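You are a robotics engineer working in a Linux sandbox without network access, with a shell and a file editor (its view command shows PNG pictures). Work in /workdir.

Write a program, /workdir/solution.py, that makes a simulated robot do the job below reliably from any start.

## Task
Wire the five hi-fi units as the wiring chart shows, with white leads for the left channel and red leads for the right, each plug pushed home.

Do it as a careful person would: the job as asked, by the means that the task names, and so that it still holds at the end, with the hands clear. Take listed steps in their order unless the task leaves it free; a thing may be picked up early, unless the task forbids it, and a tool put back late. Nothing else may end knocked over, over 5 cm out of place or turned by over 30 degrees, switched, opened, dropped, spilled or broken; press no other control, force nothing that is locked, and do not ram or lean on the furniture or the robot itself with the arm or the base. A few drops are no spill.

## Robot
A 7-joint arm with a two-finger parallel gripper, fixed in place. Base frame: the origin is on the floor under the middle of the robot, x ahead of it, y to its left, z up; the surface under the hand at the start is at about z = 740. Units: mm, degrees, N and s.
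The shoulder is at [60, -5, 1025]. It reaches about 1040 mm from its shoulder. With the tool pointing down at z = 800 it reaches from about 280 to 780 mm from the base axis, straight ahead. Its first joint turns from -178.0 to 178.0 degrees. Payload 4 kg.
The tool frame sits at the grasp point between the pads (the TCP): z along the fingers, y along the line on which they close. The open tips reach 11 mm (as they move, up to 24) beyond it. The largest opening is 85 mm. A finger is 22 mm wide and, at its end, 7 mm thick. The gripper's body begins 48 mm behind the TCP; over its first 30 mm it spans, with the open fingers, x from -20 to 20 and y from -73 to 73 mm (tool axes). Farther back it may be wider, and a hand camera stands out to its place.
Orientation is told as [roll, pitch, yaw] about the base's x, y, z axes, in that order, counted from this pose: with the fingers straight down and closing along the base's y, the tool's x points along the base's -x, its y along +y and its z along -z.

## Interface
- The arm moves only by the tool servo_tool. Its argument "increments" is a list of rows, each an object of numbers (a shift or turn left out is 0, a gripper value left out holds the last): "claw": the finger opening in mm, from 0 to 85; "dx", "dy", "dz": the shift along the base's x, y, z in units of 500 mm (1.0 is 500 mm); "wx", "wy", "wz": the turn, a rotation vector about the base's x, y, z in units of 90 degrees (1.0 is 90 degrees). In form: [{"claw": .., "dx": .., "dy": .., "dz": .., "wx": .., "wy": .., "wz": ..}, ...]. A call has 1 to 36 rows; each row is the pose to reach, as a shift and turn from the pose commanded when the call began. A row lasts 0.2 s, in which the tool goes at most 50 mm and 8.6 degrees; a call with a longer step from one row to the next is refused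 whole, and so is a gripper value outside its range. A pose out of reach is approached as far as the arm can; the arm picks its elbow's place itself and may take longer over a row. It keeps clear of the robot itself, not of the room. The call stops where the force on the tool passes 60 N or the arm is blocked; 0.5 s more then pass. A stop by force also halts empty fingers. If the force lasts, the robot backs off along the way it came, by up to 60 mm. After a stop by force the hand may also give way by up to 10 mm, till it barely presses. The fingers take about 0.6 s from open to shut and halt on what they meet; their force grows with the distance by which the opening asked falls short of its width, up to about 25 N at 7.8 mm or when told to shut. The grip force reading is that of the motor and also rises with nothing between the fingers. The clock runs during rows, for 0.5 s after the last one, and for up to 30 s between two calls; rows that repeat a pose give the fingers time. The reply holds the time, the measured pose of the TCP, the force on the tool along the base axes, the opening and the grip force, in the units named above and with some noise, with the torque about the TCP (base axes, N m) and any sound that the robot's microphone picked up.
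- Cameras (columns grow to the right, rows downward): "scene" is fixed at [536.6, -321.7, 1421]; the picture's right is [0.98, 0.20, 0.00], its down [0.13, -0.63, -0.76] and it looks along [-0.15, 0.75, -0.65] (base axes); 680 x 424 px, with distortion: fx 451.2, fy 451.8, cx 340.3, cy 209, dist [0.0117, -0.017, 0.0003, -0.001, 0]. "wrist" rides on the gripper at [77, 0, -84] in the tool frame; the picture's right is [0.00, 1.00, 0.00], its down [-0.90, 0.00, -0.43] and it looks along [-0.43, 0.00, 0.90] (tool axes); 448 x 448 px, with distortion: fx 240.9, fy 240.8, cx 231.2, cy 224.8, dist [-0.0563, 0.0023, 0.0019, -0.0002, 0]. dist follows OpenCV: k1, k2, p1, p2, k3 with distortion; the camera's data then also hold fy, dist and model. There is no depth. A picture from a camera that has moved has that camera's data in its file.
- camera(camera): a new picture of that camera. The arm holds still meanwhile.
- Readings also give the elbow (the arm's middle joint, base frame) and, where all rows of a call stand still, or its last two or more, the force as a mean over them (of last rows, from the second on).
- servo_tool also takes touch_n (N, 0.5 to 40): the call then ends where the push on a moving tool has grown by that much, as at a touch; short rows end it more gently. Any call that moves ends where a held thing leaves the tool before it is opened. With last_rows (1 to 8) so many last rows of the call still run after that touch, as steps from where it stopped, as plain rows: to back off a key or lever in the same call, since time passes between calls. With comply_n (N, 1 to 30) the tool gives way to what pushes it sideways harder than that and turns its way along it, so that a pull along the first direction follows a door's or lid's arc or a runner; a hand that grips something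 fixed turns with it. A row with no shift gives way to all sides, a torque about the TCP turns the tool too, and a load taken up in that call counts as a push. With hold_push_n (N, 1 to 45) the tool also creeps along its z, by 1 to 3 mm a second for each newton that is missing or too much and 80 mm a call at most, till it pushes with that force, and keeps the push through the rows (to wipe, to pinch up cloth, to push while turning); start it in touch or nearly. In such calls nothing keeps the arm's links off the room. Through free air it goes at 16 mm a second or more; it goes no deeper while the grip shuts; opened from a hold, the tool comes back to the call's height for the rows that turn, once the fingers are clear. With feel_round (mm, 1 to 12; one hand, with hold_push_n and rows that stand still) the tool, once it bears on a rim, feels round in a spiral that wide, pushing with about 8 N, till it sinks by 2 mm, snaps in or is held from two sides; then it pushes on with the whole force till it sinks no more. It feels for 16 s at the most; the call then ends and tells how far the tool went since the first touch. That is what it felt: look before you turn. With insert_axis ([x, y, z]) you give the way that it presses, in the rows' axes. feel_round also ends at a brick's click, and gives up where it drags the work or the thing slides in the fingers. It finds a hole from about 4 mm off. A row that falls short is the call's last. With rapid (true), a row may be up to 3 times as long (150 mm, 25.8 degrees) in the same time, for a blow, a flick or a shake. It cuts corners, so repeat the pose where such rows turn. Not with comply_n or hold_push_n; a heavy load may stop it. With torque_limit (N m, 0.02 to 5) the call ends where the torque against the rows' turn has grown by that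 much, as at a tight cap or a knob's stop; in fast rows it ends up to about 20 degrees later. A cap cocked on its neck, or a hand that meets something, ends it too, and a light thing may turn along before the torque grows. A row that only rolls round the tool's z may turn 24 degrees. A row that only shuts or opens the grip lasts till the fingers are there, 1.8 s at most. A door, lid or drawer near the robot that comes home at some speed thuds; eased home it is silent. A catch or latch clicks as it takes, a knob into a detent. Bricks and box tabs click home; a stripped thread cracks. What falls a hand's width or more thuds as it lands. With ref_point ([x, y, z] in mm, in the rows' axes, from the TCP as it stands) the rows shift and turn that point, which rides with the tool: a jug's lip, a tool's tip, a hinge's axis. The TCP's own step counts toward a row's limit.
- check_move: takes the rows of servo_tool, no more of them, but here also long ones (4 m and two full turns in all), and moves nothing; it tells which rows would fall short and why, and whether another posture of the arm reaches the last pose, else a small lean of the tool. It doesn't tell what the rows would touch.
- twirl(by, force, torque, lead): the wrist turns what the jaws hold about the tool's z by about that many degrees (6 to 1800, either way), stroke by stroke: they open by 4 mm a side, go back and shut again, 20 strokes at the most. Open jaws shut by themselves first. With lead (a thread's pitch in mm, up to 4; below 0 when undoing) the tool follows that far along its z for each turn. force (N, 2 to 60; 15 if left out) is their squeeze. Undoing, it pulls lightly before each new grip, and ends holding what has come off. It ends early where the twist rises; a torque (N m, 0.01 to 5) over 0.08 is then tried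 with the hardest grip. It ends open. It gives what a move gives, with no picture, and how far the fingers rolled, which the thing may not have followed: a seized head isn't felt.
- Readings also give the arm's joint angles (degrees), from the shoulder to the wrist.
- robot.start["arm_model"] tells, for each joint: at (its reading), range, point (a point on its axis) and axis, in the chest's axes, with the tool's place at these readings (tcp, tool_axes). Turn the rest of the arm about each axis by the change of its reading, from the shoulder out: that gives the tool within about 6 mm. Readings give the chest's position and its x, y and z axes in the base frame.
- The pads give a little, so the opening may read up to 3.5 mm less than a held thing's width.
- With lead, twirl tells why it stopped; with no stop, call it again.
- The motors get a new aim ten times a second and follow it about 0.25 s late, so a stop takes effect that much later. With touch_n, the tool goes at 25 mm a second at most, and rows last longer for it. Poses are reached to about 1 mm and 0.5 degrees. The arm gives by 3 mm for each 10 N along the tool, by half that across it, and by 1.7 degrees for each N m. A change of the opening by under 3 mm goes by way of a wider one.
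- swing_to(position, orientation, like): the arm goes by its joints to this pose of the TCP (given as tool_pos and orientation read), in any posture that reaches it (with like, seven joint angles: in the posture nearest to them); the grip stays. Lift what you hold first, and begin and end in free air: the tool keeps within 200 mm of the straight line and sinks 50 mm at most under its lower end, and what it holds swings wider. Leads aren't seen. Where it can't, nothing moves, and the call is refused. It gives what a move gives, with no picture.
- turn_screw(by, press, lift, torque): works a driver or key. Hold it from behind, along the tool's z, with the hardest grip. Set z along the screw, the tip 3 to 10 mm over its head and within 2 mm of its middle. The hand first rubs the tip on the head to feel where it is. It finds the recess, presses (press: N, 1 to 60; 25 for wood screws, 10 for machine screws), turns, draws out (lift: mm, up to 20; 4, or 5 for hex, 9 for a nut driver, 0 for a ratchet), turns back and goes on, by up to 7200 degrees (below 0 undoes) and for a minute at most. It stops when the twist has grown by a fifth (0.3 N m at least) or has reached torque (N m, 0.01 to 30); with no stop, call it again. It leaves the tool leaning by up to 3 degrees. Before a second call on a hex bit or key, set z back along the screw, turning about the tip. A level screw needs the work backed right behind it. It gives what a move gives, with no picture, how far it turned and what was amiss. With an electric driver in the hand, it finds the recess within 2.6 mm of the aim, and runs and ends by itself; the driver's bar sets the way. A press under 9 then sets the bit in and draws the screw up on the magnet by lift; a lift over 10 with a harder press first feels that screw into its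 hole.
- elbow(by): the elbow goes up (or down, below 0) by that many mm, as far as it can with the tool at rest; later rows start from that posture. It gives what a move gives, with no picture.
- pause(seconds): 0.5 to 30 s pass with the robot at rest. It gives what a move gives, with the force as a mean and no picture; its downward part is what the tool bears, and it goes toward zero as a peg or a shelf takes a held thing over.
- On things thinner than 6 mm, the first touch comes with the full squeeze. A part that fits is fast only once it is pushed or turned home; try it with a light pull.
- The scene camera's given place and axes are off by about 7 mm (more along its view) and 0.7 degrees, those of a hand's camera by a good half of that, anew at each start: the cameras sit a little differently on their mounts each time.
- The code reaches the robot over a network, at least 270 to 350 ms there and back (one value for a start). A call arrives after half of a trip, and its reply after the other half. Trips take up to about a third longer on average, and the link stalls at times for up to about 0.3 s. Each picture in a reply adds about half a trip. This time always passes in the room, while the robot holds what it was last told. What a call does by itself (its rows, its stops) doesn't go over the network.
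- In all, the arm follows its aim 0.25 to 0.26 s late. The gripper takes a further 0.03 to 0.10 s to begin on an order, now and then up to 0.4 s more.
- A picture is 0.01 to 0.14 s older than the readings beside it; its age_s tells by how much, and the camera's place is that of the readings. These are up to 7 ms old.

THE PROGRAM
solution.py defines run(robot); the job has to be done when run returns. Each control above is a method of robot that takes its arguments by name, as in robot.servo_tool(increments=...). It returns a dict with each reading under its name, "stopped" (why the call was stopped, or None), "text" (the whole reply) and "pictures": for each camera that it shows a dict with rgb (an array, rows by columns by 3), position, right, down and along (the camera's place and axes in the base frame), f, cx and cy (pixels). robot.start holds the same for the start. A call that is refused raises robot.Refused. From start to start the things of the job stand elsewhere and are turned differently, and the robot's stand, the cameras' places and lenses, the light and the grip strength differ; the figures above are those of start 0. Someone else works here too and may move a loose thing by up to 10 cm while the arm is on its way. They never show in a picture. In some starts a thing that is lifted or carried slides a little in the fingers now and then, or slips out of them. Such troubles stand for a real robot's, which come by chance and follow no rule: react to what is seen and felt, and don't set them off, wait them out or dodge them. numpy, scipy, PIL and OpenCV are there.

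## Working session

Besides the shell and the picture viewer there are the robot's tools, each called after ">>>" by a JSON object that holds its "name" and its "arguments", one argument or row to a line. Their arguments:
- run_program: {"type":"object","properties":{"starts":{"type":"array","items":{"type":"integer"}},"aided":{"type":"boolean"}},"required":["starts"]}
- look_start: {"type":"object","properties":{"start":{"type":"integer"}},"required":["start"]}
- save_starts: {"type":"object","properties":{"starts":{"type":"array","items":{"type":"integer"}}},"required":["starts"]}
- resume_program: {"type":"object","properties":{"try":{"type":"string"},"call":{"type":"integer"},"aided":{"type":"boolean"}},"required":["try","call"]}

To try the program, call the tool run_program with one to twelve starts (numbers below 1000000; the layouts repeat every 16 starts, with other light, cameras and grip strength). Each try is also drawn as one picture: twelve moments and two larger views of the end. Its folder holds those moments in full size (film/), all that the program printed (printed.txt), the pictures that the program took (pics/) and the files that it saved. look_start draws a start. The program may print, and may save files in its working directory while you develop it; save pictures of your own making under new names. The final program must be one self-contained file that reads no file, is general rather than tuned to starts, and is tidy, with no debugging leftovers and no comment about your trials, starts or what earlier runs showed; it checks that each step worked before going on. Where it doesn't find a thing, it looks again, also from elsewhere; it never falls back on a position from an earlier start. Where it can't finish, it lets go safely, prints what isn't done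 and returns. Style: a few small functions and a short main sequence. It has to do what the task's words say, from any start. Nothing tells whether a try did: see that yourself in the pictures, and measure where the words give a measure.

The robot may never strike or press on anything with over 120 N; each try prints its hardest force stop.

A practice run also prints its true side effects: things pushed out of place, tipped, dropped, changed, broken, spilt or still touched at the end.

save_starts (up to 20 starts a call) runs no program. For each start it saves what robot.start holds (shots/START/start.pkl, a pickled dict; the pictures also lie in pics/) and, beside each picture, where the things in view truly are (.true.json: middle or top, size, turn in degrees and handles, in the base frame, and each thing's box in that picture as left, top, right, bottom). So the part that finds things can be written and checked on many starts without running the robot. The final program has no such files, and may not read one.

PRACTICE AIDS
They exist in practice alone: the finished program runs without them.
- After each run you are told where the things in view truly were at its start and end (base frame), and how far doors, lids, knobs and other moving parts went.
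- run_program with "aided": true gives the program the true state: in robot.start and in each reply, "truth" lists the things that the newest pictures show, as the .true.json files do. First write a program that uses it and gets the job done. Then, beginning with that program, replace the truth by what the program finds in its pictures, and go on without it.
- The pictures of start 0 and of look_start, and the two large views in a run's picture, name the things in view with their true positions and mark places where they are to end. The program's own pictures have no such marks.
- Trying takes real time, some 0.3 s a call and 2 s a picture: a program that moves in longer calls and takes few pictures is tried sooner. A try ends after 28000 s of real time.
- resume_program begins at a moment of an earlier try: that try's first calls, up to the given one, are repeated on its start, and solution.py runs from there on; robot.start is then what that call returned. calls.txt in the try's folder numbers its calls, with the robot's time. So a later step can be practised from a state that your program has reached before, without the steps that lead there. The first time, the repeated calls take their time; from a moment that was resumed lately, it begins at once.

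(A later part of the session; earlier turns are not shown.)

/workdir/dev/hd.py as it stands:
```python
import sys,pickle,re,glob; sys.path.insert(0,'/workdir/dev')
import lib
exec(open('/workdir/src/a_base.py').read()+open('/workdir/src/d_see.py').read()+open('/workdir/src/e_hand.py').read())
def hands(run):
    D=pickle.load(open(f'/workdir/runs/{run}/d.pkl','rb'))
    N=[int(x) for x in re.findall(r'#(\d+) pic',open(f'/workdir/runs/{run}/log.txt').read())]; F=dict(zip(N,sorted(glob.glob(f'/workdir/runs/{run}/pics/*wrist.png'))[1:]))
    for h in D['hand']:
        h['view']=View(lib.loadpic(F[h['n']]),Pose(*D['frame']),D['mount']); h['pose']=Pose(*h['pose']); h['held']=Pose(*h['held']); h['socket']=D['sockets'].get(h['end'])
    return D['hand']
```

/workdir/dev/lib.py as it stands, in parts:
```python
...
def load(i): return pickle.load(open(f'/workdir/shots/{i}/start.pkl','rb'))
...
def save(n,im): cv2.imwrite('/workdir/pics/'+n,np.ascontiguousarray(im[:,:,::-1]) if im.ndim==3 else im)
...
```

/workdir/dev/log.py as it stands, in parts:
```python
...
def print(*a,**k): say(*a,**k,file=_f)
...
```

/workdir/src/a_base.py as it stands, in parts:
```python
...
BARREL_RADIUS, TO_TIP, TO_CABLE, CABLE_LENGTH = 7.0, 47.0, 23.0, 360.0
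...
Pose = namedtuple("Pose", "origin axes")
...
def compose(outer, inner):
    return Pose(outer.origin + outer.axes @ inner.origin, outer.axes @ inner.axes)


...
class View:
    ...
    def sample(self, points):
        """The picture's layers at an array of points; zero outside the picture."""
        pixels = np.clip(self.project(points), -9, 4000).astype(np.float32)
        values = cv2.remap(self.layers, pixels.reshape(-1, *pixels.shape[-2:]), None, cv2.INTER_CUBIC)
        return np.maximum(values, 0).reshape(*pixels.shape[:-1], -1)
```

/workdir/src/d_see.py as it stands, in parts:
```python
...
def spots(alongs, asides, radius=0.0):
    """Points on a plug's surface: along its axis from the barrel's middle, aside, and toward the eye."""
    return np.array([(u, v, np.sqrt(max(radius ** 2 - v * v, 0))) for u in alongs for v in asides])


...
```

>>> {"name": "resume_program", "arguments": {
  "try": "runs/010_start2",
  "call": 54
}}

```text
start 2: the program ran to its end; ended at 251 s after 80 calls; force stops 0; side effects: hf right lead3 b is still touched; picture: runs/011_start2/film.png
truly, at the start (base frame, mm): white jack lead middle [357.0, -96.0, 743.0]; white jack plug middle [478.0, -66.0, 747.0], turned 95.0 degrees; white jack plug middle [481.0, -106.0, 747.0], turned 95.0 degrees; red jack lead middle [405.0, -167.0, 743.0]; red jack plug middle [527.0, -144.0, 747.0], turned 91.0 degrees; red jack plug middle [528.0, -184.0, 747.0], turned 91.0 degrees; white jack lead middle [338.0, 118.0, 743.0]; white jack plug middle [463.0, 116.0, 747.0], turned 79.0 degrees; white jack plug middle [455.0, 76.0, 747.0], turned 79.0 degrees; red jack lead middle [404.0, -31.0, 743.0]; red jack plug middle [513.0, 28.0, 747.0], turned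 109.0 degrees; red jack plug middle [526.0, -10.0, 747.0], turned 109.0 degrees; white jack lead middle [369.0, -236.0, 743.0]; white jack plug middle [492.0, -216.0, 747.0], turned 90.0 degrees; white jack plug middle [492.0, -256.0, 747.0], turned 90.0 degrees; red jack lead middle [391.0, -296.0, 743.0]
truly, at the end (base frame, mm): white jack lead middle [357.0, -96.0, 743.0]; white jack plug middle [478.0, -66.0, 747.0], turned 95.0 degrees; white jack plug middle [481.0, -106.0, 747.0], turned 95.0 degrees; red jack lead middle [405.0, -167.0, 743.0]; red jack plug middle [527.0, -144.0, 747.0], turned 91.0 degrees; red jack plug middle [528.0, -184.0, 747.0], turned 91.0 degrees; white jack lead middle [338.0, 118.0, 743.0]; white jack plug middle [463.0, 116.0, 747.0], turned 79.0 degrees; white jack plug middle [455.0, 76.0, 747.0], turned 79.0 degrees; red jack lead middle [404.0, -31.0, 743.0]; red jack plug middle [513.0, 28.0, 747.0], turned 109.0 degrees; red jack plug middle [526.0, -10.0, 747.0], turned 109.0 degrees; white jack lead middle [369.0, -236.0, 743.0]; white jack plug middle [492.0, -216.0, 747.0], turned 90.0 degrees; white jack plug middle [492.0, -256.0, 747.0], turned 90.0 degrees; red jack lead middle [391.0, -296.0, 743.0]
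0 0 True [-52.1   0.1   0. ] [-36.7  -0.5  -1.3] [-2.2 -0.9 -2.2] [-0.03, 0.17, -0.05]
0 -1.5 True [-52.5   0.7  -2.5] [-36.1  -0.4  -1.2] [-3.6  1.7 -0.7] [0.03, 0.06, 0.11]
0 1.5 True [-52.1  -0.5   1.7] [-37.4  -0.2  -0.9] [-2.7 -0.7 -4.1] [0.0, 0.26, -0.01]
0 -2.5 True [-53.3  -0.4  -2.8] [-36.   -0.4  -0.9] [-3.4  1.1  2.3] [0.06, -0.03, 0.08]
0 2.5 True [-52.6  -0.1   2.8] [-37.9  -0.   -0.8] [-3.  -0.9 -4.8] [0.0, 0.27, -0.03]
0 -3.5 False [-53.    0.2  -3.7] [-46.2  -0.8  -3. ] [-1.1  0.1 -0.2] [-0.02, 0.0, 0.0]
0 3.5 False [-52.6   0.1   3.2] [-47.5  -0.3   3. ] [-1.3  0.4 -1.2] [0.0, 0.03, -0.01]
0 -4.5 False [-53.3   0.4  -4.4] [-46.5   0.2  -3.5] [-2.   0.5  1.7] [0.02, -0.04, 0.02]
0 4.5 False [-52.8  -0.4   4.2] [-47.6  -0.7   4.3] [-1.3  0.3 -0.3] [-0.04, 0.01, -0.01]
1.5 0 True [-52.3   1.3   0.9] [-36.5  -0.1  -1.1] [-3.2 -2.6 -0.8] [-0.05, 0.04, -0.12]
-1.5 0 True [-52.4  -1.    0.4] [-36.4  -0.3  -1.1] [-3.1  1.3 -2.8] [0.03, 0.13, 0.04]
2.5 0 True [-53.1   2.9   0.1] [-37.1   0.3  -1. ] [-2.1 -2.1 -1.8] [-0.04, 0.13, -0.11]
-2.5 0 False [-52.7  -2.9   0.8] [-45.1  -1.1  -0.9] [-0.8  1.5 -0.6] [0.03, 0.07, 0.1]
3.5 0 True [-53.4   3.6  -0. ] [-37.5   0.7  -1.1] [-2.2 -3.6 -2. ] [-0.07, 0.16, -0.2]
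-3.5 0 False [-52.   -3.6  -0.7] [-47.4  -3.6   0.1] [-2.1  0.   0.8] [-0.01, 0.0, 0.04]
```

```bash
cd /workdir && cat >> src/d_see.py <<'E'
PLUG_RIMS = [(spots([-22.2], (-1, 0, 1), 2.8), -1), (spots([-11.7], (-2, -1, 0, 1, 2), 4.6), 1),
             (spots([15.6], (-4.5, -3, 3, 4.5), BARREL_RADIUS), -1)]


def slid_plug(view, colour, guess, doubt, tip_x=None):
    """The pose of a plug that may have slid along, slid up or tipped from the guess, each by about its doubt,
    or None if its rims don't show. The tip's x is known if it has just met a unit's front."""
    best = np.zeros(3)
    for reach, count in ((16.0, 33), (2.0, 17)):
        slips = best + np.stack(np.meshgrid(*[np.linspace(-reach, reach, count)] * 3), -1).reshape(count, -1, 3) * [1, 0.5, 1.5]
        centres = guess.origin + slips[..., :2] @ guess.axes[:, ::2].T
        cos, sin = np.cos(np.radians(slips[..., 2:])), np.sin(np.radians(slips[..., 2:]))
        along, aside, up = guess.axes.T
        frames = np.stack(np.broadcast_arrays(cos * along + sin * up, aside, cos * up - sin * along), -2)
        score, steps = -1.5 * np.log1p((slips / doubt) ** 2).sum(-1), []
        for rim, sign in PLUG_RIMS:
            before, after = (view.sample(centres + np.moveaxis((rim + [u, 0, 0]) @ frames, -2, 0)).mean(0)
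                             for u in (-0.7, 0.7))
            steps.append(sign * (after - before) @ [1, -(colour == "red"), 0])
            score += 16 * steps[-1] / max(steps[-1].max(), 1)
        if tip_x is not None:
            score -= np.minimum((centres[..., 0] + TO_TIP * frames[..., 0, 0] - tip_x) ** 2, 25)
        at = np.unravel_index(np.argmax(score), score.shape)
        best = slips[at]
    print('   slid', best.round(1), [int(step[at]) for step in steps])  #DBG
    return Pose(centres[at], frames[at].T) if min(step[at] for step in steps) > 5 else None


E
cat > dev/t_slid.py <<'E'
import sys,time; sys.path.insert(0,'/workdir/dev')
from hd import *
for run in sys.argv[1:]:
    H=hands(run); seen=set()
    for k,h in enumerate(H):
        if h['att'] in seen: continue
        seen.add(h['att']); P=compose(h['pose'],h['held']); t=time.time()
        nxt=H[k+1] if k+1<len(H) and H[k+1]['att']==h['att'] else None
        print(h['att'],h['colour'][0],round(-17-(compose(nxt['pose'],h['held']).origin-h['socket'])[0],1) if nxt else '',end='')
        slid_plug(h['view'],h['colour'],P,(4,1,2))
    print(time.time()-t)
E
python3 dev/t_slid.py 010_start2 010_start7
```

```text
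0 r 0.6   slid [ 0.8 -0.1  0.4] [49, 39, 29]
1 w 0.5   slid [ 1.2 -0.2  0.8] [93, 66, 62]
3 w 0.2   slid [ 0.8 -0.1  0.8] [91, 72, 57]
4 w -0.1   slid [ 0.8 -0.2  0.4] [90, 72, 58]
5 r 1.1   slid [1.5 0.1 0.4] [42, 36, 35]
6 r 0.8   slid [1.5 0.  1.1] [41, 35, 43]
7 r 0.6   slid [ 0.8 -0.2  0.4] [48, 32, 37]
8 w 0.8   slid [1.2 0.2 0.4] [86, 65, 48]
9 w 0.5   slid [1.2 0.  0.8] [82, 62, 68]
10 r 0.6   slid [0.2 0.4 0. ] [20, 2, 42]
0.6767687797546387
0 w 0.2   slid [ 2.8 -0.1  6.8] [104, 72, 44]
1 r 0.4   slid [ 0.8 -0.4 -0.4] [43, 30, 29]
2 w -0.5   slid [-0.8 -0.2 -0.4] [108, 71, 53]
3 r -0.5   slid [-0.8  0.   0.4] [41, 35, 36]
4 w 0.3   slid [ 0.5 -0.2  0.4] [90, 66, 58]
5 r 0.3   slid [ 0.2 -0.2  0. ] [43, 34, 40]
6 w 0.8   slid [0.8 0.  0.4] [99, 71, 46]
7 r 0.7   slid [ 1.8  0.  -0.4] [32, 21, 30]
8 w -6.9   slid [11.   4.8 24. ] [53, 23, 25]
9 r    slid [ 0.  -0.1  0.4] [33, 27, 38]
10 r 0.6   slid [ 0.   0.1 -0.4] [38, 31, 37]
11 r 0.7   slid [ 0.2 -0.1 -0.4] [38, 31, 33]
12 w -0.5   slid [-0.2 -0.1  0.4] [89, 59, 35]
13 r 0.4   slid [0.8 0.  0.4] [39, 26, 37]
14 w 0.4   slid [ 0.5 -0.1  0.4] [110, 58, 59]
15 w -1.1   slid [-1.2  0.   0. ] [116, 84, 47]
0.5271625518798828
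```

```bash
cd /workdir && cat > dev/t_crop.py <<'E'
import sys,time; sys.path.insert(0,'/workdir/dev')
from hd import *
ims=[]
for run,atts in (('010_start7',(0,2,12,15)),('010_start2',(10,1))):
    H=hands(run)
    for a in atts:
        h=[h for h in H if h['att']==a][0]
        ims.append(cv2.resize(h['view'].picture['rgb'][235:345,205:259],None,fx=4,fy=4,interpolation=cv2.INTER_CUBIC))
lib.save('m.png',np.hstack(ims))
E
python3 dev/t_crop.py
```

```text
(no output)
```

View /workdir/pics/m.png

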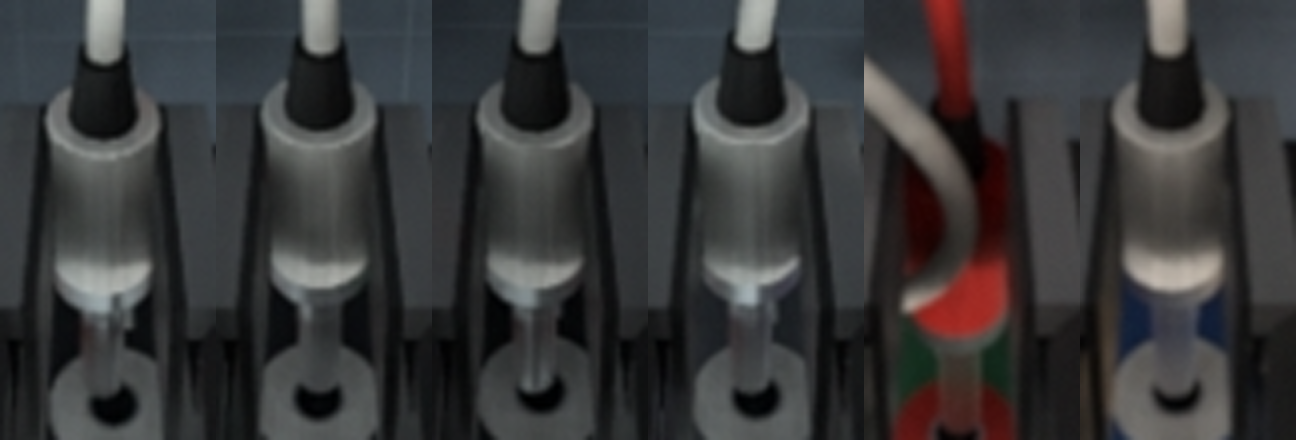

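```bash
cd /workdir && python3 -c "
import sys; sys.path.insert(0,'dev'); import lib
m=lib.load(0)['arm_model']; print([j['range'] for j in m['joints']] if 'joints' in m else m)"; for r in runs/009_start*; do echo $r $(grep -c swing $r/log.txt) $(grep servo $r/log.txt | tail -7 | sed -n '1p;3p;7p' | grep -o 'q \[.*\]'); done; grep -E 'servo|swing' runs/010_start2/log.txt | head -12 | sed 's/ F .*gap//' | cut -c1-130
```

```text
{'at': [2.02, 17.06, -35.76, 88.09, 10.1, 78.11, 141.34], 'range': [[-175.0, 175.0], [-126.0, 126.0], [-175.0, 175.0], [2.0, 145.0], [-175.0, 175.0], [-117.0, 117.0], [-175.0, 175.0]], 'point': [[60.0, 0.0, -128.4], [60.2, -5.4, 0.0], [122.1, -9.6, 201.1], [180.1, -2.3, 403.3], [335.6, 130.1, 361.5], [416.4, 195.0, 339.7], [416.3, 195.1, 172.2]], 'axis': [[0.0, 0.0, 1.0], [-0.0352, 0.9994, 0.0], [-0.2932, -0.0103, -0.956], [-0.5869, 0.7913, 0.1715], [-0.7641, -0.6114, 0.206], [-0.6248, 0.7808, -0.0002], [-0.0002, 0.0001, 1.0]], 'slides': [False, False, False, False, False, False, False], 'tcp': [416.3, 195.1, 30.2], 'tool_axes': [[-1.0, 0.0, -0.0002], [0.0, 1.0, -0.0001], [0.0002, -0.0001, -1.0]]}
runs/009_start1 1 q [15, 47, 33, 58, -24, 80, -121] q [87, 28, 43, 96, -21, 63, -172] q [9, 63, 39, 42, -41, 77, -117]
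runs/009_start11 1 q [37, 43, 42, 71, -27, 75, -131] q [103, 49, 66, 75, -44, 82, -175] q [38, 66, 72, 64, -68, 82, -113]
runs/009_start12 0 q [-73, 52, -54, 61, -139, -83, 26] q [-33, 28, -61, 107, -151, -60, -38] q [-68, 66, -52, 47, -136, -75, 33]
runs/009_start13 0 q [-77, 51, -71, 81, -130, -81, 6] q [-19, 35, -67, 102, -143, -67, -59] q [-72, 62, -61, 70, -128, -68, 14]
runs/009_start15 1 q [-23, 40, 51, 81, -32, 73, -102] q [72, 21, 70, 116, -23, 58, -170] q [-31, 55, 49, 71, -49, 70, -96]
runs/009_start2 1 q [-75, 57, -66, 61, -129, -88, 22] q [-39, 33, -71, 107, -144, -65, -45] q [-68, 70, -60, 43, -129, -79, 32]
runs/009_start3 0 q [-28, 31, 32, 88, 162, -65, 64] q [41, 14, 18, 112, 174, -54, -20] q [-36, 45, 25, 80, 150, -55, 71]
runs/009_start4 0 q [39, 46, 61, 76, -40, 79, -113] q [108, 44, 71, 89, -42, 77, -167] q [29, 59, 57, 66, -55, 74, -109]
runs/009_start6 0 q [-72, 61, -64, 47, -127, -92, 30] q [-48, 34, -73, 107, -143, -65, -38] q [-64, 74, -60, 24, -128, -85, 43]
runs/009_start7 1 q [-79, 48, -53, 69, -142, -78, 29] q [-38, 21, -62, 114, -157, -57, -35] q [-75, 63, -52, 55, -138, -71, 34]
runs/009_start9 0 q [-108, 59, -58, 48, -132, -89, 23] q [-73, 38, -62, 95, -143, -68, -43] q [-103, 73, -56, 28, -131, -83, 34]
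  #1 servo_tool t=11 [427.4, -223.0, 1004.3] [0.0, 0.0, 0.0] 85.3 q [-75, 38, -76, 90, 38, 81, 175] 
  #2 servo_tool t=13 [427.8, -222.0, 1002.4] [0.1, -7.9, 0.0] 85.3 q [-84, 39, -85, 97, 41, 73, 173] 
  #3 swing_to t=28 [467.5, -432.3, 939.9] [0.2, -8.0, -0.1] 85.3 q [-37, 40, 24, 69, -23, 69, -116] 
  #4 servo_tool t=31 [535.7, -431.0, 857.8] [0.1, -31.9, -0.1] 85.3 q [-50, 44, 5, 86, -49, 40, -89] 
  #6 servo_tool t=34 [537.3, -221.6, 855.5] [-0.2, -32.3, 0.0] 85.3 q [-43, 31, -10, 117, -70, 13, -77] 
  #8 servo_tool t=38 [536.7, -12.7, 858.6] [-0.1, -31.9, 0.0] 85.3 q [-38, 35, -49, 128, -72, -26, -99] 
  #10 servo_tool t=44 [586.3, -54.9, 866.2] [-0.1, -4.8, -21.3] 85.3 q [-35, 49, -56, 88, -131, -62, -53] 
  #12 servo_tool t=47 [548.9, -127.7, 857.7] [0.1, -32.0, 22.2] 85.3 q [-71, 55, -70, 114, -109, -29, -13] 
  #14 servo_tool t=51 [596.7, -202.2, 866.1] [0.0, -0.1, 0.3] 85.3 q [-47, 58, -60, 72, -130, -75, -11] 
  #16 servo_tool t=54 [548.3, -278.0, 856.5] [0.1, -32.1, -21.8] 85.3 q [-61, 40, -41, 112, -93, -18, -68] 
  #18 servo_tool t=59 [588.6, -354.5, 868.2] [0.0, -5.0, 22.2] 85.3 q [-58, 66, -67, 58, -124, -80, 29] 
  #20 servo_tool t=65 [429.8, -459.8, 940.4] [0.1, 0.1, -0.1] 85.3 q [-75, 57, -65, 60, -129, -87, 22] 
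```

```bash
cd /workdir && ls && cat build.sh && wc -l src/* dev/log.py && cat src/a_base.py src/b_arm.py
```

```text
build.sh
dev
pics
runs
shots
solution.py
src
start0
#!/bin/bash
cd /workdir; cat src/a_base.py src/b_arm.py src/c_rack.py src/d_see.py src/e_hand.py dev/log.py src/f_main.py > solution.py; python3 -c "import solution" && rm -f log.txt; wc -l solution.py
  117 src/a_base.py
   97 src/b_arm.py
  150 src/c_rack.py
  141 src/d_see.py
  188 src/e_hand.py
  113 src/f_main.py
   41 dev/log.py
  847 total
"""Wires five hi-fi units with eight jack leads, as the wiring chart shows.

Work is done in the rack frame: x points into the units' fronts (x = 0), y runs
to the left along them and z is the height over the floor. Units: mm, degrees, N.
"""
import copy
import itertools
from collections import namedtuple

import cv2
import numpy as np
from scipy import ndimage
from scipy.optimize import least_squares, linear_sum_assignment, minimize
from scipy.spatial.distance import cdist
from scipy.spatial.transform import Rotation

CHART = [(("streamer", "OUT"), ("selector", "IN 1")),
         (("tuner", "OUT"), ("selector", "IN 2")),
         (("selector", "OUT"), ("equaliser", "IN")),
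         (("equaliser", "OUT"), ("booster", "IN"))]
Unit = namedtuple("Unit", "name hue ports")
UNITS = [Unit("tuner", 217, ["OUT"]), Unit("streamer", 142, ["OUT"]),
         Unit("selector", None, ["IN 1", "IN 2", "OUT"]),
         Unit("booster", 270, ["IN"]), Unit("equaliser", None, ["IN", "OUT"])]
COLOURS = ("white", "red")

TABLE = 740.0
UNIT_HEIGHT, UNIT_DEPTH, UNIT_STEP = 75.0, 90.0, 61.5
SOCKET_HEIGHT, SOCKET_PITCH, RING_RADIUS = 34.0, 30.0, 10.65

BARREL_RADIUS, TO_TIP, TO_CABLE, CABLE_LENGTH = 7.0, 47.0, 23.0, 360.0
MAT_COLOUR = np.array([0.36, 0.39, 0.44])

UP = np.array([0.0, 0.0, 1.0])
CAMERA_ON_HAND = np.array([-77.0, 0.0, 85.0])


class Trouble(Exception):
    """A step did not work."""


# ---------------------------------------------------------------- geometry

def turn(yaw=0.0, pitch=0.0):
    """Rotation whose x axis has this heading and rises by pitch."""
    return Rotation.from_euler("yz", [-pitch, yaw], degrees=True).as_matrix()


def wrap(angle):
    return (angle + 180.0) % 360.0 - 180.0


def grid(origin, along_rows, along_columns, rows, columns):
    i, j = np.mgrid[:rows, :columns]
    return origin + i[..., None] * np.array(along_rows) + j[..., None] * np.array(along_columns)


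def ramp(value, low, high):
    return np.clip((value - low) / (high - low), 0.0, 1.0)


def peaks(score, least, window):
    found = np.argwhere((score == ndimage.maximum_filter(score, window)) & (score > least))
    return sorted(map(tuple, found), key=lambda at: -score[at])


def unit(vector):
    return vector / np.linalg.norm(vector, axis=-1, keepdims=True)


def heading(vector):
    return np.degrees(np.arctan2(vector[1], vector[0]))


Pose = namedtuple("Pose", "origin axes")
BASE = Pose(np.zeros(3), np.eye(3))


def shifted(pose, by):
    return Pose(pose.origin + by, pose.axes)


def compose(outer, inner):
    return Pose(outer.origin + outer.axes @ inner.origin, outer.axes @ inner.axes)


def inverse(pose):
    return Pose(-pose.origin @ pose.axes, pose.axes.T)


class View:
    """A picture and its camera's pose in a frame, corrected for the camera's mount."""

    def __init__(self, picture, frame=BASE, mount=np.zeros(6)):
        axes = np.column_stack([picture["right"], picture["down"], picture["along"]])
        self.picture, self.layers = picture, picture["rgb"].astype(np.float32)
        self.eye = (picture["position"] + axes @ mount[:3] - frame.origin) @ frame.axes
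        self.axes = frame.axes.T @ axes @ Rotation.from_rotvec(mount[3:], degrees=True).as_matrix()

    def project(self, points):
        p = self.picture
        x, y, z = np.moveaxis((points - self.eye) @ self.axes, -1, 0)
        x, y = x / np.maximum(z, 1.0), y / np.maximum(z, 1.0)
        k1, k2, p1, p2, k3 = p.get("dist", np.zeros(5))
        r = np.minimum(x * x + y * y, 2.5)
        gain = 1 + r * (k1 + r * (k2 + r * k3))
        column = x * gain + 2 * p1 * x * y + p2 * (r + 2 * x * x)
        row = y * gain + 2 * p2 * x * y + p1 * (r + 2 * y * y)
        return np.stack([column * p["f"] + p["cx"], row * p.get("fy", p["f"]) + p["cy"]], -1)

    def sample(self, points):
        """The picture's layers at an array of points; zero outside the picture."""
        pixels = np.clip(self.project(points), -9, 4000).astype(np.float32)
        values = cv2.remap(self.layers, pixels.reshape(-1, *pixels.shape[-2:]), None, cv2.INTER_CUBIC)
        return np.maximum(values, 0).reshape(*pixels.shape[:-1], -1)


# ---------------------------------------------------------------- the arm

class Arm:
    """Moves the hand to poses in a frame. The hand's x points away from its camera, its z up the tool."""

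    def __init__(self, robot):
        self.robot, self.reading = robot, robot.start
        self.frame, self.mount = BASE, np.zeros(6)

    @property
    def pose(self):
        axes = Rotation.from_euler("xyz", self.reading["orientation"], degrees=True).as_matrix()
        return compose(inverse(self.frame), Pose(np.array(self.reading["tool_pos"]), axes))

    @property
    def gap(self):
        return self.reading["finger_gap"]

    @property
    def force(self):
        return np.array(self.reading.get("mean force", self.reading["contact_force"])) @ self.frame.axes

    def look(self):
        return View(self.robot.camera(camera="wrist")["pictures"]["wrist"], self.frame, self.mount)

    def row(self, pose):
        shift = self.frame.axes @ (pose.origin - self.pose.origin) / 500
        spin = self.frame.axes @ Rotation.from_matrix(pose.axes @ self.pose.axes.T).as_rotvec(degrees=True) / 90
        return dict(zip(("dx", "dy", "dz", "wx", "wy", "wz"), map(float, [*shift, *spin])))

    def reaches(self, *poses):
        return "every row is in reach" in self.robot.check_move(increments=[self.row(p) for p in poses])["text"]

    def move(self, *poses, claw=None, step=40.0, rest=2, **options):
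        """Goes through the poses on straight lines; tells whether it got there without a stop."""
        path = []
        for a, b in zip((self.pose, *poses), poses):
            spin = Rotation.from_matrix(b.axes @ a.axes.T).as_rotvec(degrees=True)
            count = int(max(np.linalg.norm(b.origin - a.origin) / step, np.linalg.norm(spin) / 7)) + 1
            path += [Pose(a.origin + (b.origin - a.origin) * share,
                          Rotation.from_rotvec(spin * share, degrees=True).as_matrix() @ a.axes)
                     for share in np.arange(1, count + 1) / count]
        while True:
            part, path = path[:30], path[30:]
            rows = [self.row(pose) for pose in part or [self.pose]]
            rows += rows[-1:] * (max(rest, 2) if path else rest)
            if claw is not None:
                rows = [dict(row, claw=float(claw)) for row in rows]
            self.reading = self.robot.servo_tool(increments=rows, **options)
            if self.reading["stopped"] or not path:
                return not self.reading["stopped"]

    def settle(self, pose, within=0.5):
        for _ in range(3):
            if np.linalg.norm(self.pose.origin - pose.origin) > within:
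                self.move(pose)

    def swing(self, pose, side):
        """Goes to a pose in free air with the elbow out to one side, which sets how far the wrist may turn."""
        goal = compose(self.frame, pose)
        bearing = heading(goal.origin - [60, 0, 0])
        twist = wrap(heading(goal.axes[:, 0]) - bearing)
        like = [bearing + 28 * side, 40, 40 * side, 100, -50 * side, 45, np.clip(twist - 135 * side, -160, 160)]
        try:
            self.reading = self.robot.swing_to(
                position=goal.origin.tolist(), like=[float(angle) for angle in like],
                orientation=Rotation.from_matrix(goal.axes).as_euler("xyz", degrees=True).tolist())
        except self.robot.Refused as why:
            print('REFUSED', why)  #DBG
            return False
        return not self.reading["stopped"]

    def travel_any(self, plans, claw=None):
        """Each plan is a pose in free air and the poses to follow. Takes the empty hand to the start of the
        first plan that is in reach, changing posture if need be, and gives that plan's number."""
        goal = compose(self.frame, plans[0][0])
        side = 1 if wrap(heading(goal.axes[:, 0]) - heading(goal.origin - [60, 0, 0])) > 0 else -1
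        for posture in (None, side, -side):
            if posture:
                self.move(self.aloft(self.pose))
                self.swing(self.aloft(plans[0][0]), posture)
            for number, plan in enumerate(plans):
                if self.reaches(*plan):
                    if not self.move(plan[0], claw=claw, rest=3):
                        raise Trouble("the arm was stopped on its way")
                    return number
        raise Trouble("a pose is out of reach")

    def travel(self, pose, then=(), claw=None):
        self.travel_any([[pose, *then]], claw)

    @staticmethod
    def aloft(pose):
        x, y, z = pose.origin
        return Pose(np.array([min(x, -110.0), y, max(z, TABLE + 200)]), turn(heading(pose.axes[:, 0]), 8))
```

```bash
cd /workdir && cat src/c_rack.py src/d_see.py
```

```text
# ---------------------------------------------------------------- the units

def socket_plan():
    """Each socket's name (unit, port, colour) and about where it lies along the rack."""
    plan, y = {}, 0.0
    for box in UNITS:
        for port, colour in itertools.product(box.ports, COLOURS):
            plan[box.name, port, colour] = y
            y -= SOCKET_PITCH
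        y -= UNIT_STEP - SOCKET_PITCH
    middle = min(plan.values()) / 2
    return {name: y - middle for name, y in plan.items()}


def paint(rgb, hue):
    """How much each pixel looks like strong paint of this hue, or like black for no hue."""
    h, s, v = np.moveaxis(cv2.cvtColor(rgb / 255, cv2.COLOR_RGB2HSV), -1, 0)
    if hue is None:
        return ramp(v, 0.36, 0.24) * ramp(s, 0.5, 0.35) * (v > 0.01)
    return ramp(abs(wrap(h - hue)), 28, 16) * ramp(s, 0.33, 0.48) * ramp(v, 0.04, 0.1)


def rack_evidence(view, axes, cell=6.0):
    """For rack origins on a grid with these axes: how well the units' colours fit the view."""
    places = grid([380.0, -900.0, 0.0], [cell, 0, 0], [0, cell, 0], 80, 300) @ axes.T
    top, front, ground = (view.sample(places + UP * (TABLE + h)) for h in (UNIT_HEIGHT, 14.0, 0.0))
    total = 0.0
    for box in UNITS[:-1]:
        ys = [y for name, y in socket_plan().items() if name[0] == box.name]
        width = round((np.ptp(ys) + 40) / cell)
        for rgb, x, depth, weight in ((top, UNIT_DEPTH / 2, UNIT_DEPTH, 0.18), (front, 0, cell, 0.07),
                                      (ground, -40, 60, -0.15)):
            share = ndimage.uniform_filter(paint(rgb, box.hue), (round(depth / cell), width))
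            total = total + weight * ndimage.shift(share, (-x / cell, -np.mean(ys) / cell), order=1)
    at = np.unravel_index(np.argmax(total), total.shape)
    return total[at], Pose(places[at], axes)


def rough_rack(pictures):
    """The rack frame to within a few centimetres, or None if no picture shows the units."""
    found = [rack_evidence(View(picture), turn(yaw)) for picture in pictures for yaw in range(-120, 121, 3)]
    score, frame = max(found, key=lambda pair: pair[0])
    return frame if score > 0.36 else None


def centre_ring(view, centre):
    """Fits the rim of a socket's coloured ring: its middle in space, or None if it is not round."""
    angles = np.radians(np.arange(0, 360, 7.5))
    spokes = np.column_stack([0 * angles, np.cos(angles), np.sin(angles)])
    basis = np.column_stack([np.ones_like(angles), spokes[:, 1:], np.cos(2 * angles), np.sin(2 * angles)])
    radii = np.arange(7.5, 14.5, 0.125)
    for _ in range(3):
        rgb = view.sample(centre + spokes[:, None] * radii[:, None])
        contrast = np.median(rgb[:, 0] - rgb[:, -1], axis=0)
        level = rgb @ contrast / (np.linalg.norm(contrast) + 1e-6)
        fall = -ndimage.gaussian_filter1d(level, 3, axis=1, order=1)
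        fall = np.maximum(fall - 0.5 * fall.max(1, keepdims=True), 0) + 1e-9
        rim = fall @ radii / fall.sum(1)
        shape = np.linalg.lstsq(basis, rim, rcond=None)[0]
        centre = view.eye + (centre + [0, shape[1], shape[2]] - view.eye) * RING_RADIUS / shape[0]
    return centre if np.std(basis @ shape - rim) < 0.3 and np.median(np.ptp(level, axis=1)) > 10 else None


def find_rings(view, planes):
    """(middle, colour) of the socket rings that the view shows near these planes x = const."""
    radius = np.hypot(*np.mgrid[-15:16, -15:16])
    pattern = (ramp(radius, 3.2, 4.2) - 0.75 * ramp(radius, RING_RADIUS - 0.5, RING_RADIUS + 0.5))
    guesses, rings = [], []
    for x in planes:
        face = grid([x, view.eye[1] - 250, TABLE - 15], UP, [0, 1, 0], 100, 500)
        rgb = view.sample(face)
        level = rgb[..., 0] + 1.5 * np.maximum(rgb[..., 0] - rgb[..., 1:].max(-1), 0)
        match = cv2.matchTemplate(level, pattern.astype(np.float32), cv2.TM_CCOEFF_NORMED)
        guesses += [(match[i, j], face[i + 15, j + 15]) for i, j in peaks(match, 0.7, 11)]
    for _, guess in sorted(guesses, key=lambda pair: -pair[0]):
        if all(np.linalg.norm(view.project(guess) - view.project(ring)) > 8 for ring, _ in rings):
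            centre = centre_ring(view, guess)
            if centre is not None:
                r, g, _ = view.sample(centre + np.array([[[0, 7.0, 0], [0, -7.0, 0]]]))[0].mean(0)
                rings.append((centre, "red" if r > 1.7 * g else "white"))
    return rings


def rack_from_rings(rings):
    """The rack frame that lays the plan of the sockets onto these rings."""
    points = np.array([point for point, _ in rings])
    line = least_squares(lambda k: np.polyval(k, points[:, 1]) - points[:, 0], [0, 0], loss="cauchy", f_scale=3).x
    axes = turn(-np.degrees(np.arctan(line[0])))
    along = points @ axes[:, 1]

    def misfit(shift):
        return sum(min(min(abs(y + shift - seen) for name, y in socket_plan().items() if name[2] == colour), 10)
                   for seen, (_, colour) in zip(along, rings))

    shift = min(np.arange(-150, 150.0), key=misfit)
    return Pose(axes @ [line[1] * axes[0, 0], shift, 0], axes)


def adjust(sightings, frame):
    """From rings seen in many pictures: the rack frame, the camera's mount and the sockets."""
    plan = socket_plan()

    def unpack(v):
        rack = compose(frame, Pose(np.array([v[6], 0, 0]), turn(v[7])))
        return rack, v[:6], {name: np.array([0, y, v[8]]) for name, y in zip(plan, v[9:])}

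    def misses(v):
        rack, mount, sockets = unpack(v)
        errors = [View(picture, rack, mount).project(np.array([sockets[name] for name in seen])) - list(seen.values())
                  for picture, seen in sightings if seen]
        return np.concatenate([np.ravel(np.vstack(errors)), v[:3] / 40, v[3:6] / 4])

    fit = least_squares(misses, [0.0] * 8 + [TABLE + SOCKET_HEIGHT, *plan.values()], loss="soft_l1", f_scale=0.3)
    if np.median(abs(fit.fun)) > 0.4:
        raise Trouble("the views of the sockets do not agree")
    return unpack(fit.x)


def name_rings(view, planes):
    """Where in the picture the view shows each socket."""
    return {name: view.project(point) for point, colour in find_rings(view, planes)
            for name, y in socket_plan().items()
            if name[2] == colour and abs(point[1] - y) < 13 and abs(point[0]) < 15}


def view_sockets(arm, y, yaw, pitch):
    axes = turn(yaw, pitch)
    eye = [0, y, TABLE + SOCKET_HEIGHT] - 190 * axes @ turn(0, -69)[:, 0]
    arm.travel(Pose(eye - axes @ CAMERA_ON_HAND, axes))
    return arm.look().picture


def measure_sockets(arm):
    """Looks along the rack from many sides; sets the arm's frame and camera mount, returns the sockets."""
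    pictures = [view_sockets(arm, y, 0, 32) for y in (-210, 0, 210)]
    rings = [ring for picture in pictures for ring in find_rings(View(picture, arm.frame), range(-50, 51, 10))]
    if len(rings) < 8:
        raise Trouble("too few sockets are in sight")
    arm.frame = compose(arm.frame, rack_from_rings(rings))
    rounds = [[(150, -22, 5), (90, 22, 32), (0, 0, 0), (-90, -22, 32), (-150, 22, 5)],
              [(-260, 0, 25), (-110, 0, 25), (110, 0, 25), (260, 0, 25)]]
    for stations in rounds:
        pictures += [view_sockets(arm, *station) for station in stations]
        sightings = [(picture, name_rings(View(picture, arm.frame), (-6, 0, 6))) for picture in pictures]
        if all(any(name in seen for _, seen in sightings) for name in socket_plan()):
            arm.frame, arm.mount, sockets = adjust(sightings, arm.frame)
            return sockets
    raise Trouble("some sockets are not in sight")


# ---------------------------------------------------------------- seeing plugs and cables

Plug = namedtuple("Plug", "colour centre axis score", defaults=[0.0])
BLACK = 2


def marked(view):
    """The view with three layers: how much each pixel looks like a white lead, a red lead and black rubber."""
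    mat = view.sample(grid([-280.0, -330.0, TABLE], [5, 0, 0], [0, 5, 0], 52, 132)).reshape(-1, 3)
    mat = mat[(mat[:, 2] > 55) & (mat[:, 2] > 0.9 * mat[:, 0])]
    mat = np.median(mat, axis=0) if len(mat) > 20 else 230 * MAT_COLOUR
    r, g, b = np.moveaxis(view.layers / np.minimum(mat / MAT_COLOUR, 255), -1, 0)
    marks, level = copy.copy(view), view.layers / mat
    marks.layers = np.dstack([ramp(level.min(-1), 1.15, 1.7) * ramp(b / (r + 0.01), 0.78, 0.9),
                              ramp((r - np.maximum(g, b)) / (r + 0.1), 0.1, 0.5) * ramp(r, 0.25, 0.4),
                              ramp(level.max(-1), 0.85, 0.5)]).astype(np.float32)
    return marks


def spots(alongs, asides, radius=0.0):
    """Points on a plug's surface: along its axis from the barrel's middle, aside, and toward the eye."""
    return np.array([(u, v, np.sqrt(max(radius ** 2 - v * v, 0))) for u in alongs for v in asides])


PLUG_PARTS = [spots(np.arange(-11.5, 12, 3), (-5.5, -3, 0, 3, 5.5), BARREL_RADIUS),
              spots(np.arange(-11.5, 12, 3), (-9.5, -8.3, 8.3, 9.5)),
              spots((-20.5, -18.5, -16.5, -14.5), (-1.5, 0, 1.5), 4.0),
              spots((-26, -29), (-1, 0, 1), 2.2)]


def likeness(marks, colour, centres, axes):
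    """How well plugs with these barrel centres and axes fit the view, up to 1."""
    aside = unit(np.cross(marks.eye - centres, axes))
    frames = np.stack(np.broadcast_arrays(axes, aside, np.cross(axes, aside)), -2)
    barrel, flanks, boot, cable = (marks.sample(centres[..., None, :] + part @ frames).mean(-2) for part in PLUG_PARTS)
    k = COLOURS.index(colour)
    return ((barrel[..., k] - 0.6 * flanks[..., k]) * (0.6 + 0.4 * boot[..., BLACK] - 0.4 * boot[..., k])
            * (0.5 + 0.5 * ramp(cable[..., k], 0, 0.7)))


def fit_plug(marks, colour, centre):
    """The lying plug near this place that fits the view best."""
    yaws, best = np.arange(0, 360, 12.0), None
    for reach, swing in ((6.0, 6.0), (2.0, 4.0), (0.8, 2.0)):
        shifts = reach * grid([-1, -1, 0], [1 / 3, 0, 0], [0, 1 / 3, 0], 7, 7).reshape(-1, 1, 3)
        axes = np.array([turn(yaw)[:, 0] for yaw in yaws])
        scores = likeness(marks, colour, centre + shifts, axes)
        i, j = np.unravel_index(np.argmax(scores), scores.shape)
        centre, best = centre + shifts[i, 0], Plug(colour, centre + shifts[i, 0], axes[j], scores[i, j])
        yaws = yaws[j] + swing * np.linspace(-1.5, 1.5, 7)
    return best


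def find_plugs(marks, taken=()):
    """The plugs that lie loose in the view, but for those that sit in the sockets taken."""
    places = grid([-330.0, -420.0, TABLE + BARREL_RADIUS], [1, 0, 0], [0, 1, 0], 430, 850)
    open_table = (places[..., 0] < -5) | (abs(places[..., 1]) > 315)
    near = np.linalg.norm(places - marks.eye, axis=-1) < 1.5 * (marks.eye[2] - TABLE)
    layers, plugs = marks.sample(places), []
    for k, colour in enumerate(COLOURS):
        thick = cv2.GaussianBlur(layers[..., k], (0, 0), 4.5) * open_table * near
        for at in peaks(thick, 0.5, 9):
            plug = fit_plug(marks, colour, places[at])
            sight = unit(plug.centre - marks.eye)
            if plug.score > 0.4 and all(np.linalg.norm(np.cross(home - marks.eye, sight)) > 12 for home in taken):
                plugs.append(plug._replace(score=plug.score * np.sqrt(-sight[2])))
    return distinct(plugs)


def distinct(plugs):
    kept = []
    for plug in sorted(plugs, key=lambda p: -p.score):
        if all(np.linalg.norm(plug.centre - other.centre) > 11 for other in kept):
            kept.append(plug)
    return kept


def cable_marks(views, colour, points):
    """How much the table looks like such a cable at these points, each in the nearest view."""
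    nearest = np.argmin([np.linalg.norm(points - marks.eye, axis=-1) for marks in views], axis=0)
    return np.choose(nearest, [marks.sample(points)[..., COLOURS.index(colour)] for marks in views])


def trace_cable(views, plug, length=CABLE_LENGTH, step=5.0):
    """Points along the plug's cable: the smooth line from its boot that keeps best to the cable's colour."""
    bends = np.radians(np.arange(-20, 21, 4))
    paths = np.array([[[*(plug.centre - TO_CABLE * plug.axis)[:2], TABLE + 3]]])
    yaws, scores = np.radians([heading(-plug.axis)]), np.zeros(1)
    for _ in range(int(length / step)):
        yaws = yaws[:, None] + bends
        ends = paths[:, -1:] + step * np.stack([np.cos(yaws), np.sin(yaws), 0 * yaws], -1)
        scores = (scores[:, None] + cable_marks(views, plug.colour, ends) - 2.5 * bends ** 2).ravel()
        yaws, ends, order = yaws.ravel(), ends.reshape(-1, 3), np.argsort(-scores)
        cells = np.round(np.column_stack([ends / 1.5, yaws / 0.1])[order])
        keep = order[np.sort(np.unique(cells, axis=0, return_index=True)[1])[:150]]
        paths = np.concatenate([paths[keep // len(bends)], ends[keep, None]], axis=1)
        yaws, scores = yaws[keep], scores[keep]
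    return paths[0]


def pair_plugs(views, plugs):
    """Sorts plugs of one colour into the pairs that share a cable; where it is out of sight, neighbours pair up."""
    centres = np.array([plug.centre for plug in plugs])
    boots = centres - TO_CABLE * np.array([plug.axis for plug in plugs])
    miss = np.array([cdist(trace_cable(views, plug)[-12:], boots).min(0) for plug in plugs])
    cost = 3 * np.minimum(np.minimum(miss, miss.T), 25) + 0.3 * cdist(centres, centres)
    pairs = []
    for pair in sorted(itertools.combinations(range(len(plugs)), 2), key=lambda pair: cost[pair]):
        if not set(pair) & set(sum(pairs, ())):
            pairs.append(pair)
    return [[plugs[i] for i in pair] for pair in pairs]


PLUG_RIMS = [(spots([-22.2], (-1, 0, 1), 2.8), -1), (spots([-11.7], (-2, -1, 0, 1, 2), 4.6), 1),
             (spots([15.6], (-4.5, -3, 3, 4.5), BARREL_RADIUS), -1)]


def slid_plug(view, colour, guess, doubt, tip_x=None):
    """The pose of a plug that may have slid along, slid up or tipped from the guess, each by about its doubt,
    or None if its rims don't show. The tip's x is known if it has just met a unit's front."""
    best = np.zeros(3)
    for reach, count in ((16.0, 33), (2.0, 17)):
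        slips = best + np.stack(np.meshgrid(*[np.linspace(-reach, reach, count)] * 3), -1).reshape(count, -1, 3) * [1, 0.5, 1.5]
        centres = guess.origin + slips[..., :2] @ guess.axes[:, ::2].T
        cos, sin = np.cos(np.radians(slips[..., 2:])), np.sin(np.radians(slips[..., 2:]))
        along, aside, up = guess.axes.T
        frames = np.stack(np.broadcast_arrays(cos * along + sin * up, aside, cos * up - sin * along), -2)
        score, steps = -1.5 * np.log1p((slips / doubt) ** 2).sum(-1), []
        for rim, sign in PLUG_RIMS:
            before, after = (view.sample(centres + np.moveaxis((rim + [u, 0, 0]) @ frames, -2, 0)).mean(0)
                             for u in (-0.7, 0.7))
            steps.append(sign * (after - before) @ [1, -(colour == "red"), 0])
            score += 16 * steps[-1] / max(steps[-1].max(), 1)
        if tip_x is not None:
            score -= np.minimum((centres[..., 0] + TO_TIP * frames[..., 0, 0] - tip_x) ** 2, 25)
        at = np.unravel_index(np.argmax(score), score.shape)
        best = slips[at]
    print('   slid', best.round(1), [int(step[at]) for step in steps])  #DBG
    return Pose(centres[at], frames[at].T) if min(step[at] for step in steps) > 5 else None
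```

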